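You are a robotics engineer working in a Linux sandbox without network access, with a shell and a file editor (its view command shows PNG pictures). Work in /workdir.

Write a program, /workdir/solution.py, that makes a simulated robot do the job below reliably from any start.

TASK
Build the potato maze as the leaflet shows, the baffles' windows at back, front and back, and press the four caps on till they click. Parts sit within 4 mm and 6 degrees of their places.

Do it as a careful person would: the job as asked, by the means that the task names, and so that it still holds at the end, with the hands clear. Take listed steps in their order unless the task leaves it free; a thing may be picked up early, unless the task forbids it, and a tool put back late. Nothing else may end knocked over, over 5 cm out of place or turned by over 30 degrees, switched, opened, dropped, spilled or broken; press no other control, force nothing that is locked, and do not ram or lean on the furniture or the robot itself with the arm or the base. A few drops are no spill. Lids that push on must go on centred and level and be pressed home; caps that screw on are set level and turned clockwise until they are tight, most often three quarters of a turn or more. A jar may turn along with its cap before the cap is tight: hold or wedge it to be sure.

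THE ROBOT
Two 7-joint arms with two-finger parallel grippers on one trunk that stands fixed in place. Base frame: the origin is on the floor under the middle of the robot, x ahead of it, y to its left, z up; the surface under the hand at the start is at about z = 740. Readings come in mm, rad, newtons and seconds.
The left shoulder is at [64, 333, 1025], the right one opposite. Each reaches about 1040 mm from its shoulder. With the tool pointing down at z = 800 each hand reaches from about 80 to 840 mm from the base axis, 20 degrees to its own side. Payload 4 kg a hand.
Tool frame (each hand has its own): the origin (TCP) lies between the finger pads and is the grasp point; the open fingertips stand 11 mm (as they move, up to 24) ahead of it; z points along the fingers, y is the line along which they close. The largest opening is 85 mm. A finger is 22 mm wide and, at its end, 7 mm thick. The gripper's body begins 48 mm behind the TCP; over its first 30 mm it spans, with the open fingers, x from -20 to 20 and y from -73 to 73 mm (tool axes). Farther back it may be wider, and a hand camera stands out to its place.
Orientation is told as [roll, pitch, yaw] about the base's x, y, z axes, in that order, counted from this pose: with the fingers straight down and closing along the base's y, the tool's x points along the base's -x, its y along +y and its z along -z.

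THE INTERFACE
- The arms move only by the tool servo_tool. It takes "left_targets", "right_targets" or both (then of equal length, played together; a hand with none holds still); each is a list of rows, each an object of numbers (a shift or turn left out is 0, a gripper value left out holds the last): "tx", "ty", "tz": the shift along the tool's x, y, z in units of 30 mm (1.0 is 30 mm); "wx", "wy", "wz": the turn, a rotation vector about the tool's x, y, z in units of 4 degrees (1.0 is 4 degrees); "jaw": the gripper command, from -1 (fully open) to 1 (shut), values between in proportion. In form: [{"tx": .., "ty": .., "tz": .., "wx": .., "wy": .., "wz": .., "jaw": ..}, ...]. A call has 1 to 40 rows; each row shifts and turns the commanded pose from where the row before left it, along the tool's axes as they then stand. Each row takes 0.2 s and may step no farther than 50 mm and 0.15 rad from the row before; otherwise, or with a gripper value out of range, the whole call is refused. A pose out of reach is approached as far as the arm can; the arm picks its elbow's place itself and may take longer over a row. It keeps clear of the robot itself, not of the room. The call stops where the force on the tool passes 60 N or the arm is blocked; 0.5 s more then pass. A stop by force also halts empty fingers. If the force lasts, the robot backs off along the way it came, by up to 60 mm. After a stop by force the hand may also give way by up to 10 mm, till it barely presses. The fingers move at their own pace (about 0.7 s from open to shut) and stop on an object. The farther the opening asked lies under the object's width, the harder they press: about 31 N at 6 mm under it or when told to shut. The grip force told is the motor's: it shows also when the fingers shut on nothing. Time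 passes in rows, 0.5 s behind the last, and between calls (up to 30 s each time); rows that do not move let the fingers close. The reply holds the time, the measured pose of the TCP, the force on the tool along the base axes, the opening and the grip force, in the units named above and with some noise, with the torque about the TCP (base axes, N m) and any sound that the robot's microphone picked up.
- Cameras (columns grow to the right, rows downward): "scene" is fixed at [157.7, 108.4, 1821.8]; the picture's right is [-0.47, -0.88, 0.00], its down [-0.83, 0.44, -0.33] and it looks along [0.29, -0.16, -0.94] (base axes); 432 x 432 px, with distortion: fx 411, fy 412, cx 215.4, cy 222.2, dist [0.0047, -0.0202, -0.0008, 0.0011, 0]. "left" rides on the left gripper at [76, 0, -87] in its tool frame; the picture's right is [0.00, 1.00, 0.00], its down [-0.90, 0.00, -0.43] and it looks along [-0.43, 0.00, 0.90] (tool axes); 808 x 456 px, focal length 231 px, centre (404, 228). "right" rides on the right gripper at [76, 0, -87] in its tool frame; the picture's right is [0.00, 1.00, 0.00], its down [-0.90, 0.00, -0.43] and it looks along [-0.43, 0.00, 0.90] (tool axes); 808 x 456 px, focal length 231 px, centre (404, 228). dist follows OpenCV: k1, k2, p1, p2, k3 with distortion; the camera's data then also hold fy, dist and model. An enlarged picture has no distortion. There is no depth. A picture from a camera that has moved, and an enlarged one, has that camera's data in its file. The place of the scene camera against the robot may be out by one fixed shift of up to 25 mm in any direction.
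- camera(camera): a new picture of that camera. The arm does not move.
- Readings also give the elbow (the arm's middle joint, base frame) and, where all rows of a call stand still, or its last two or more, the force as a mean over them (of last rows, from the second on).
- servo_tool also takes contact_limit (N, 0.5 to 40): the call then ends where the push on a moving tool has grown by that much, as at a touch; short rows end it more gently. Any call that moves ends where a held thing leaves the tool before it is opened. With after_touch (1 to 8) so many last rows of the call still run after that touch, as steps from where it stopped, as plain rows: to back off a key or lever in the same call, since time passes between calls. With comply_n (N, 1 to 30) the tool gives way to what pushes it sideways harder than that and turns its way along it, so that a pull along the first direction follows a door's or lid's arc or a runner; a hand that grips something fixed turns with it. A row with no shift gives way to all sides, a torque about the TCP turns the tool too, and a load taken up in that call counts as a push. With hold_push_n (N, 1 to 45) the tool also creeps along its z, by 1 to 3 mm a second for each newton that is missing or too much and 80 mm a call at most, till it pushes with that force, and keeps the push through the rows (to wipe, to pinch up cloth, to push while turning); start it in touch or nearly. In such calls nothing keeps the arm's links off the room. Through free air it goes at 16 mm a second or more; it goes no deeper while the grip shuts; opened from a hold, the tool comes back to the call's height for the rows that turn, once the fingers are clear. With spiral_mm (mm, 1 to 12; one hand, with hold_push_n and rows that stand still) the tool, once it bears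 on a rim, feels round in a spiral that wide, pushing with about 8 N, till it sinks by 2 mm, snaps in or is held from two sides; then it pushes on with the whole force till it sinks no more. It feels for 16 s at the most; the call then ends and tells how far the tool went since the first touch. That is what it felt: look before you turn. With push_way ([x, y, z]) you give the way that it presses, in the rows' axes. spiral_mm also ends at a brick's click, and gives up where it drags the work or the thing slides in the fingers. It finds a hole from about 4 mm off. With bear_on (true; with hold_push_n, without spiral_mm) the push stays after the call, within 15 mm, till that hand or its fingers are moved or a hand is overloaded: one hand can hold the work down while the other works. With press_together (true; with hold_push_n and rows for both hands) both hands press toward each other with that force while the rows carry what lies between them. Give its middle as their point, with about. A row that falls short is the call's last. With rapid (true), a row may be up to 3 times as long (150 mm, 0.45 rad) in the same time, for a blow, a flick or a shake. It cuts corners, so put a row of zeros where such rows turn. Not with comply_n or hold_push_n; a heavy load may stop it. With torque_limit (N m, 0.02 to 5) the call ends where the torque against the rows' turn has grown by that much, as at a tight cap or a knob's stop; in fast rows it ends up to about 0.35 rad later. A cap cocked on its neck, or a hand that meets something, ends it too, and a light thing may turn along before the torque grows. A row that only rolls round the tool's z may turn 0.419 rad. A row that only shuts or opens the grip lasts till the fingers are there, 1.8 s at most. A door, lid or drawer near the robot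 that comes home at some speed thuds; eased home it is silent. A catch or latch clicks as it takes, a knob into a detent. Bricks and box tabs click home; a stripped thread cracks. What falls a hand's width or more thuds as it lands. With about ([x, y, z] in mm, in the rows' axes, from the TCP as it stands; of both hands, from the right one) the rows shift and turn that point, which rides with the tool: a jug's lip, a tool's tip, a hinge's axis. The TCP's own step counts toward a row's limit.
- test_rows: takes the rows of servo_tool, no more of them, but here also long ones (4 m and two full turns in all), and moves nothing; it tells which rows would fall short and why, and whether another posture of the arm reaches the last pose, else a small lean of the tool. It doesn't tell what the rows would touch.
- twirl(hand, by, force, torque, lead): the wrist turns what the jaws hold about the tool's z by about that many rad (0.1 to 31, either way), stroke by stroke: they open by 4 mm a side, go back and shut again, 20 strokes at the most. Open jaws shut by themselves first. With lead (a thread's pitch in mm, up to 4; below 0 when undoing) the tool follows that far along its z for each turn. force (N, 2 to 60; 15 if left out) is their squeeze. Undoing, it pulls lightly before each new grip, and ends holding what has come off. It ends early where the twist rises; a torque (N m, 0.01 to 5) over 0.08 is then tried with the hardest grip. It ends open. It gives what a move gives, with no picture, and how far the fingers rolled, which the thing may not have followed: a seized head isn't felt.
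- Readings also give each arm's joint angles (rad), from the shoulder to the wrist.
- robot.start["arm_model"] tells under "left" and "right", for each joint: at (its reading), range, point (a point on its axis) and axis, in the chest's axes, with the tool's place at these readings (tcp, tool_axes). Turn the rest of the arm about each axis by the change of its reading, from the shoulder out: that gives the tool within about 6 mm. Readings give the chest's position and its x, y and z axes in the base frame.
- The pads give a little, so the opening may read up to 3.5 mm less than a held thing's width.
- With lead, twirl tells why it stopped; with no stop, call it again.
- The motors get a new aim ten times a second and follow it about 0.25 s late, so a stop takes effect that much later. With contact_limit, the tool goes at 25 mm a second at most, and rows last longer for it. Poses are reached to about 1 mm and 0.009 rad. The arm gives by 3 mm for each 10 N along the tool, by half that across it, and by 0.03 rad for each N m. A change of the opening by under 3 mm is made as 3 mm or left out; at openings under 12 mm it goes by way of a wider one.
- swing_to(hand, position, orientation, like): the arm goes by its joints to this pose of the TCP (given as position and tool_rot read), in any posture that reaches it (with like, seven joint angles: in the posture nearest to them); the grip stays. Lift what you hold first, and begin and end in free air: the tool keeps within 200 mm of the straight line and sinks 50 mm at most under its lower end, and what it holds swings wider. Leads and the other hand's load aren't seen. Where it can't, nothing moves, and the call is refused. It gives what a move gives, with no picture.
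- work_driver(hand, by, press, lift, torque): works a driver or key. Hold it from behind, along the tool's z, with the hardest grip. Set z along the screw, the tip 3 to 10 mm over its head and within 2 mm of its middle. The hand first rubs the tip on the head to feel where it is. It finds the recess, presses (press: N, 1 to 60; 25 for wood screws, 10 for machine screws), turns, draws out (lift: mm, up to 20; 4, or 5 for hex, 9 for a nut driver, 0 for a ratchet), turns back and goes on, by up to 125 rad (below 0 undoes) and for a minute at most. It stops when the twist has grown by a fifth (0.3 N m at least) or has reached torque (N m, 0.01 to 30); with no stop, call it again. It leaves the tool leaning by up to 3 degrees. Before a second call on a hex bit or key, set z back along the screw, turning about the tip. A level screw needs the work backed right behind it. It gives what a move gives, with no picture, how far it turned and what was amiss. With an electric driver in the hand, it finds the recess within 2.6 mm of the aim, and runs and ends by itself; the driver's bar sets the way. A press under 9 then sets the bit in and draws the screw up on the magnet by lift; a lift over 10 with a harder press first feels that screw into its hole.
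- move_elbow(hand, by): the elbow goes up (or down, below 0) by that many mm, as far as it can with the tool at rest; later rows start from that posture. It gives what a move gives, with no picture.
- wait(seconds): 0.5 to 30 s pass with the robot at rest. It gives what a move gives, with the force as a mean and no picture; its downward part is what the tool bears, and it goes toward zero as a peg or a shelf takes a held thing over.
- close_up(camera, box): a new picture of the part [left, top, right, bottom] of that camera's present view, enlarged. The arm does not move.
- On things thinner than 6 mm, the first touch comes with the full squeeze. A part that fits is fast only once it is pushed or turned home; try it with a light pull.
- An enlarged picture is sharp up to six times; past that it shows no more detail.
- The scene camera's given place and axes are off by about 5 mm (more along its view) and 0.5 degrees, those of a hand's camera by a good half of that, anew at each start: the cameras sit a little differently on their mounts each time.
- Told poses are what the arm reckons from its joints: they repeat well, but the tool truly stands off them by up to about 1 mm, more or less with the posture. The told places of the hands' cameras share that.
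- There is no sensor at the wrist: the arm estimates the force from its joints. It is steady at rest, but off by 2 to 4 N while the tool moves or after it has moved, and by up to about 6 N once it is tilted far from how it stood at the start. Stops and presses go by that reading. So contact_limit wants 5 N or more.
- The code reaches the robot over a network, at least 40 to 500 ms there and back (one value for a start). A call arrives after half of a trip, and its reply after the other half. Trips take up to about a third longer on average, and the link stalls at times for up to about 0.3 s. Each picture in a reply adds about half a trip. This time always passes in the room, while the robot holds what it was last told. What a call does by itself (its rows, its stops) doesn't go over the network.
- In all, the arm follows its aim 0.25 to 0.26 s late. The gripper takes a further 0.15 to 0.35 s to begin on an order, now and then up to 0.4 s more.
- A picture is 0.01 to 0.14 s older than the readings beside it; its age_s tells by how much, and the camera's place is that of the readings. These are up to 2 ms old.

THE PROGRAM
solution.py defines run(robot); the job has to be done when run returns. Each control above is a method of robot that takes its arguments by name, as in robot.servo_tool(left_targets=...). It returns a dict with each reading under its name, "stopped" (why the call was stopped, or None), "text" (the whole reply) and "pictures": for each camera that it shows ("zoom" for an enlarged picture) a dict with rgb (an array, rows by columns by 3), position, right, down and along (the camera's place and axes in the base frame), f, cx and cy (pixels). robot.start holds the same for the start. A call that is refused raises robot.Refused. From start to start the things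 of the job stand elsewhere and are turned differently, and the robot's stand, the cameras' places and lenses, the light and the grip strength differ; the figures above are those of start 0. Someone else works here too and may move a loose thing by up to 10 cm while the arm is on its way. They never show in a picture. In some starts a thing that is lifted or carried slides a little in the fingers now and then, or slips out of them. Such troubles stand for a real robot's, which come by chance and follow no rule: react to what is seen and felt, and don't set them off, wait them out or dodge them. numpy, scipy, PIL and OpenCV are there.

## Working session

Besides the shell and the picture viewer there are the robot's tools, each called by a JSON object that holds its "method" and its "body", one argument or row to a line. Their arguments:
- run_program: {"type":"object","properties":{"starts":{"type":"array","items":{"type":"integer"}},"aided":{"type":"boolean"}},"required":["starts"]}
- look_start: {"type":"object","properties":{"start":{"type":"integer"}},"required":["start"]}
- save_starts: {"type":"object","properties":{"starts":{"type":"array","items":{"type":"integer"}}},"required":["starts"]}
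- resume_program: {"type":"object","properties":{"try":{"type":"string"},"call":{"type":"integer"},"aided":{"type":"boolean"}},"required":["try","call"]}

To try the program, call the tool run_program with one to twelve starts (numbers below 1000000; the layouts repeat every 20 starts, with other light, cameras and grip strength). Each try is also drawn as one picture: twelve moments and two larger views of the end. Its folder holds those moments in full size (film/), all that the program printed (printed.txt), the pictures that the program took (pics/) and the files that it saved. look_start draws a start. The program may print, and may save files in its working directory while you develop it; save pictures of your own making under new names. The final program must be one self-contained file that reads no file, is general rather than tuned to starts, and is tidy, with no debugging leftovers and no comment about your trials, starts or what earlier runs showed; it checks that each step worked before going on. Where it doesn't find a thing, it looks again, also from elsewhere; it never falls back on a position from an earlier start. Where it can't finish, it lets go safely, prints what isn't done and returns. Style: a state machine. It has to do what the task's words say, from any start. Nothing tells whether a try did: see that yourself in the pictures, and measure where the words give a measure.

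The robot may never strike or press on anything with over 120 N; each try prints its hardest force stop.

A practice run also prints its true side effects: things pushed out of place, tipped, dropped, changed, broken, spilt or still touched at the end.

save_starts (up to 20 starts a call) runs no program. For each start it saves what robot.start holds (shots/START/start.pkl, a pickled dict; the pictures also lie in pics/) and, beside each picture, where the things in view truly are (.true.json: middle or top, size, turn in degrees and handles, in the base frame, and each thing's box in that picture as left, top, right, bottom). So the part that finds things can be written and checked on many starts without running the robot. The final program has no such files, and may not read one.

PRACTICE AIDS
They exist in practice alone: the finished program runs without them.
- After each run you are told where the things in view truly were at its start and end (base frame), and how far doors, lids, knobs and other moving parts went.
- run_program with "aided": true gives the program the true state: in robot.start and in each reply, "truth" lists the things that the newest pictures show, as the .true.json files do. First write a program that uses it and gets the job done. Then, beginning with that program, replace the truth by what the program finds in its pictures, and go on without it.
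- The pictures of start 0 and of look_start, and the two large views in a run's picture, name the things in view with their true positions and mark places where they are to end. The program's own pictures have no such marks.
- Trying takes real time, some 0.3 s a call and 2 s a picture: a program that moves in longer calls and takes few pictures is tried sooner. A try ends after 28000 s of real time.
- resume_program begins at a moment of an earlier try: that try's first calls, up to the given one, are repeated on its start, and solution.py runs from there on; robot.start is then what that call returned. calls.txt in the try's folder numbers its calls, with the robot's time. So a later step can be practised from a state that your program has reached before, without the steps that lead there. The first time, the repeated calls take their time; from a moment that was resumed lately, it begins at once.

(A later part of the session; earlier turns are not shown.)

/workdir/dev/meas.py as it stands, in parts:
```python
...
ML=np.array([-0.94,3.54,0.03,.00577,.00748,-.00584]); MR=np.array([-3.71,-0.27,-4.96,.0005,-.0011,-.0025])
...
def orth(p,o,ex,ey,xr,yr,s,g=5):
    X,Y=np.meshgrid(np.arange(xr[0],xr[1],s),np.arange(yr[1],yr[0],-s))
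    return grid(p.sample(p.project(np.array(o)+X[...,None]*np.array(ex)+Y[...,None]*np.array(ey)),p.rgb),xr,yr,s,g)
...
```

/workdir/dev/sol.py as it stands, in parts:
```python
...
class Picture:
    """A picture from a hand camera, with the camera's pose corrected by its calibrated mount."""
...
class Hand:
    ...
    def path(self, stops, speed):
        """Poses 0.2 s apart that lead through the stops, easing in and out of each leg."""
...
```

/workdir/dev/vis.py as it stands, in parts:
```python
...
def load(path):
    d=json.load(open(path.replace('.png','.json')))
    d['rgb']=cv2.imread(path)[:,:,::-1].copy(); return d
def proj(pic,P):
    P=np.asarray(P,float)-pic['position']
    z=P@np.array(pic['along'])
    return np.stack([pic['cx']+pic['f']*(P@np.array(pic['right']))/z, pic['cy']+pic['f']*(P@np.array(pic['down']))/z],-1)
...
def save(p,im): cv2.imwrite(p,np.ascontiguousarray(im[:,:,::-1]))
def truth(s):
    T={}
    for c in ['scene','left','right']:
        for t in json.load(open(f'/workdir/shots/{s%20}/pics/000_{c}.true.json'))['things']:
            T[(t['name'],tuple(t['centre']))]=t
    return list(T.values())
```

View /workdir/v/a.png

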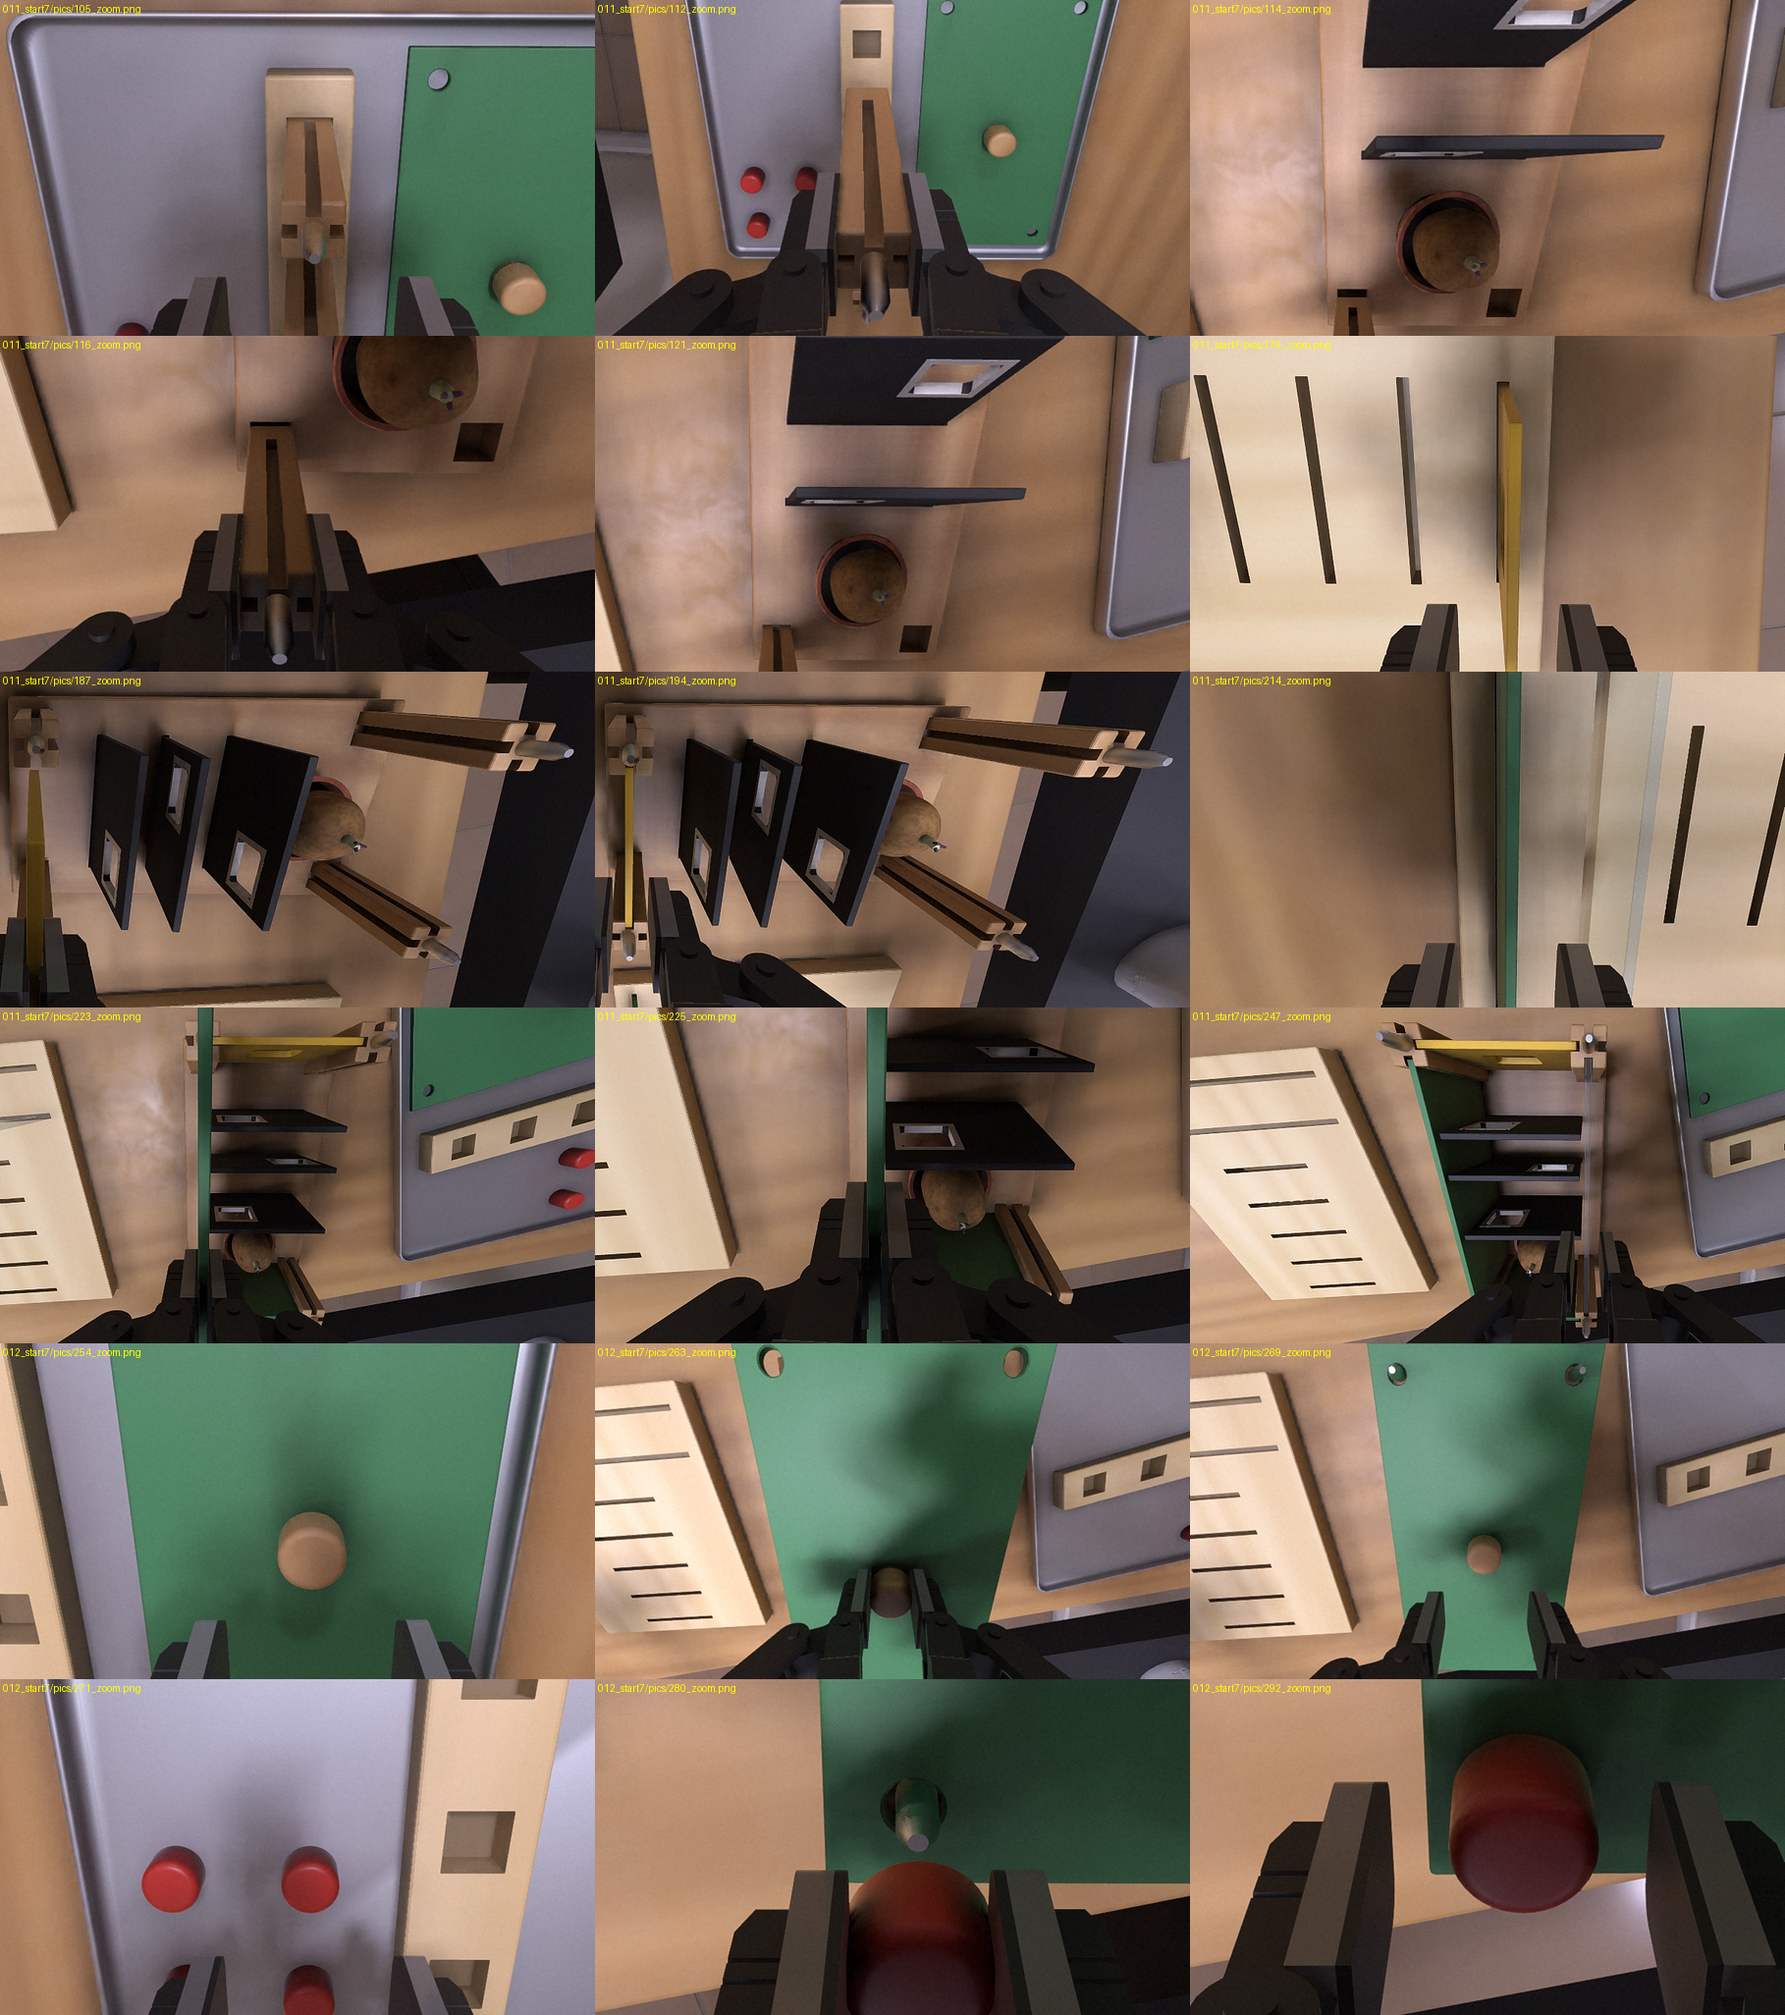

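```bash
cd /workdir && python3 - <<'E'
import sys; sys.path.insert(0,'dev')
from vis import *
np.set_printoptions(precision=2,suppress=True,linewidth=200)
def R(a): a=np.radians(a); return np.array([[np.cos(a),-np.sin(a),0],[np.sin(a),np.cos(a),0],[0,0,1]])
S={}
for s in range(20):
    T=truth(s); d={}
    for t in T: d.setdefault(t['name'],[]).append(t)
    lid=d['maze lid'][0]; o=np.array(lid['centre']); M=R(lid['yaw'])
    if s<6: print(s,{k:[((np.array(t['centre'])-o)@M)[:2].round().tolist() for t in d[k]] for k in('clay pot','seed potato','post cap','corner post')})
    w=d['window wall'][0]; o=np.array(w['centre']); M=R(w['yaw'])
    if s<6: print('  ',{k:[((np.array(t['centre'])-o)@M)[:2].round().tolist() for t in d[k]] for k in('black baffle','short wall','clear pane','long wall')})
    for c in('left','right'):
        p=load(f'shots/{s}/pics/000_{c}.png')
        def add(n,t,loc,z):
            P=np.array(t['centre'])+R(t['yaw'])@np.r_[loc,0]; P[2]=z
            u=proj(p,P)
            if 5<u[0]<800 and 5<u[1]<260:
                v=np.log(p['rgb'][int(u[1])-1:int(u[1])+2,int(u[0])-1:int(u[0])+2].reshape(-1,3).mean(0)+12)
                S.setdefault(n,[]).append([v[0]-v[1],v[1]-v[2],v.mean()])
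        add('lid',lid,[60,20],748); add('cap',d['post cap'][0],[0,0],760); add('soil',d['clay pot'][0],[0,0],775); add('potato',d['seed potato'][0],[0,-8],775)
        add('base',d['maze base'][0],[95,0],764); add('table',d['maze base'][0],[0,110],740); add('tray',d['seed potato'][0],[-25,-35],744)
        add('rack',w,[80,20],762); add('yellow',w,[30,0],790); add('black',d['black baffle'][2],[-25,0],830); add('green',d['long wall'][0],[0,0],815)
for n,v in S.items(): print(n,len(v),*[np.percentile(np.array(v)[:,k],[0,10,50,90,100]) for k in range(3)])
E
python3 - <<'E'
import sys; sys.path.insert(0,'/workdir/dev')
import os; os.chdir('/workdir')
from meas import *
# rack in ortho at board top, start 7
p=P(11,247,ML)
c,s=np.cos(np.radians(-9)),np.sin(np.radians(-9))
a=orth(p,[493.6,345.4,762],[c,s,0],[-s,c,0],(-170,170),(-140,140),0.35,20)
p=Picture(load('shots/7/pics/000_left.png'),ML)
b=orth(p,[493.6,345.4,762],[c,s,0],[-s,c,0],(-170,170),(-140,140),0.35,20)
save('v/a.png',np.hstack([a,b]))
E
```

```text
0 {'clay pot': [[-83.0, -191.0]], 'seed potato': [[-11.0, -190.0]], 'post cap': [[46.0, -163.0]], 'corner post': [[-80.0, -111.0], [-27.0, -110.0], [28.0, -109.0], [82.0, -110.0]]}
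   {'black baffle': [[-1.0, 40.0], [-0.0, 80.0], [0.0, 121.0]], 'short wall': [[-1.0, 161.0]], 'clear pane': [[-0.0, 200.0]], 'long wall': [[-0.0, 240.0]]}
1 {'clay pot': [[-86.0, -190.0]], 'seed potato': [[-14.0, -190.0]], 'post cap': [[44.0, -164.0]], 'corner post': [[-82.0, -110.0], [-28.0, -110.0], [26.0, -111.0], [80.0, -110.0]]}
   {'black baffle': [[-1.0, 40.0], [-1.0, 81.0], [-1.0, 120.0]], 'short wall': [[-1.0, 160.0]], 'clear pane': [[-2.0, 200.0]], 'long wall': [[-2.0, 241.0]]}
2 {'clay pot': [[-87.0, -189.0]], 'seed potato': [[-14.0, -189.0]], 'post cap': [[44.0, -163.0]], 'corner post': [[-82.0, -109.0], [-28.0, -109.0], [26.0, -109.0], [80.0, -111.0]]}
   {'black baffle': [[-1.0, 39.0], [-1.0, 79.0], [-1.0, 119.0]], 'short wall': [[-1.0, 159.0]], 'clear pane': [[-2.0, 199.0]], 'long wall': [[-2.0, 239.0]]}
3 {'clay pot': [[-85.0, -190.0]], 'seed potato': [[-12.0, -190.0]], 'post cap': [[45.0, -163.0]], 'corner post': [[-81.0, -110.0], [-27.0, -110.0], [27.0, -109.0], [81.0, -109.0]]}
   {'black baffle': [[-0.0, 39.0], [1.0, 79.0], [0.0, 119.0]], 'short wall': [[0.0, 159.0]], 'clear pane': [[1.0, 199.0]], 'long wall': [[1.0, 240.0]]}
4 {'clay pot': [[-84.0, -190.0]], 'seed potato': [[-11.0, -190.0]], 'post cap': [[46.0, -162.0]], 'corner post': [[-80.0, -110.0], [-26.0, -109.0], [27.0, -110.0], [82.0, -109.0]]}
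   {'black baffle': [[0.0, 40.0], [0.0, 81.0], [0.0, 120.0]], 'short wall': [[0.0, 160.0]], 'clear pane': [[-0.0, 200.0]], 'long wall': [[-0.0, 241.0]]}
5 {'clay pot': [[-85.0, -190.0]], 'seed potato': [[-11.0, -190.0]], 'post cap': [[45.0, -163.0]], 'corner post': [[-80.0, -110.0], [-27.0, -110.0], [28.0, -110.0], [82.0, -110.0]]}
   {'black baffle': [[-1.0, 40.0], [-1.0, 80.0], [-2.0, 120.0]], 'short wall': [[-1.0, 160.0]], 'clear pane': [[-2.0, 200.0]], 'long wall': [[-3.0, 240.0]]}
cap 35 [0.65 0.86 1.   1.11 1.15] [-0.07 -0.06 -0.    0.05  0.07] [4.19 4.34 4.55 4.82 4.89]
soil 35 [0.09 0.12 0.16 0.22 0.24] [-0.08 -0.04 -0.02  0.01  0.02] [4.   4.06 4.16 4.27 4.36]
potato 33 [0.26 0.29 0.33 0.38 0.41] [0.27 0.28 0.33 0.36 0.39] [4.47 4.55 4.68 4.81 4.88]
base 40 [0.19 0.22 0.27 0.31 0.33] [0.07 0.13 0.18 0.24 0.25] [4.64 4.76 4.95 5.11 5.2 ]
table 35 [0.18 0.2  0.23 0.3  0.34] [0.07 0.11 0.21 0.26 0.3 ] [4.42 4.61 4.99 5.17 5.29]
tray 32 [-0.01  0.01  0.06  0.16  0.59] [-0.16 -0.12 -0.09 -0.02  0.15] [4.35 4.65 5.12 5.45 5.54]
rack 29 [0.04 0.09 0.14 0.18 0.2 ] [0.09 0.1  0.13 0.16 0.19] [5.18 5.22 5.37 5.43 5.51]
yellow 20 [0.17 0.21 0.31 0.37 0.38] [0.19 0.3  0.6  0.74 0.81] [4.35 4.41 4.52 4.91 5.01]
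black 23 [0.06 0.09 0.14 0.23 0.25] [-0.11 -0.08 -0.02  0.09  0.19] [3.34 3.43 3.56 4.55 5.18]
lid 30 [-0.53 -0.5  -0.45 -0.4  -0.35] [0.23 0.26 0.29 0.33 0.37] [4.27 4.36 4.48 4.6  4.63]
green 12 [-0.3  -0.29 -0.17 -0.12 -0.09] [0.27 0.29 0.34 0.4  0.43] [4.18 4.3  4.38 4.62 4.84]
```

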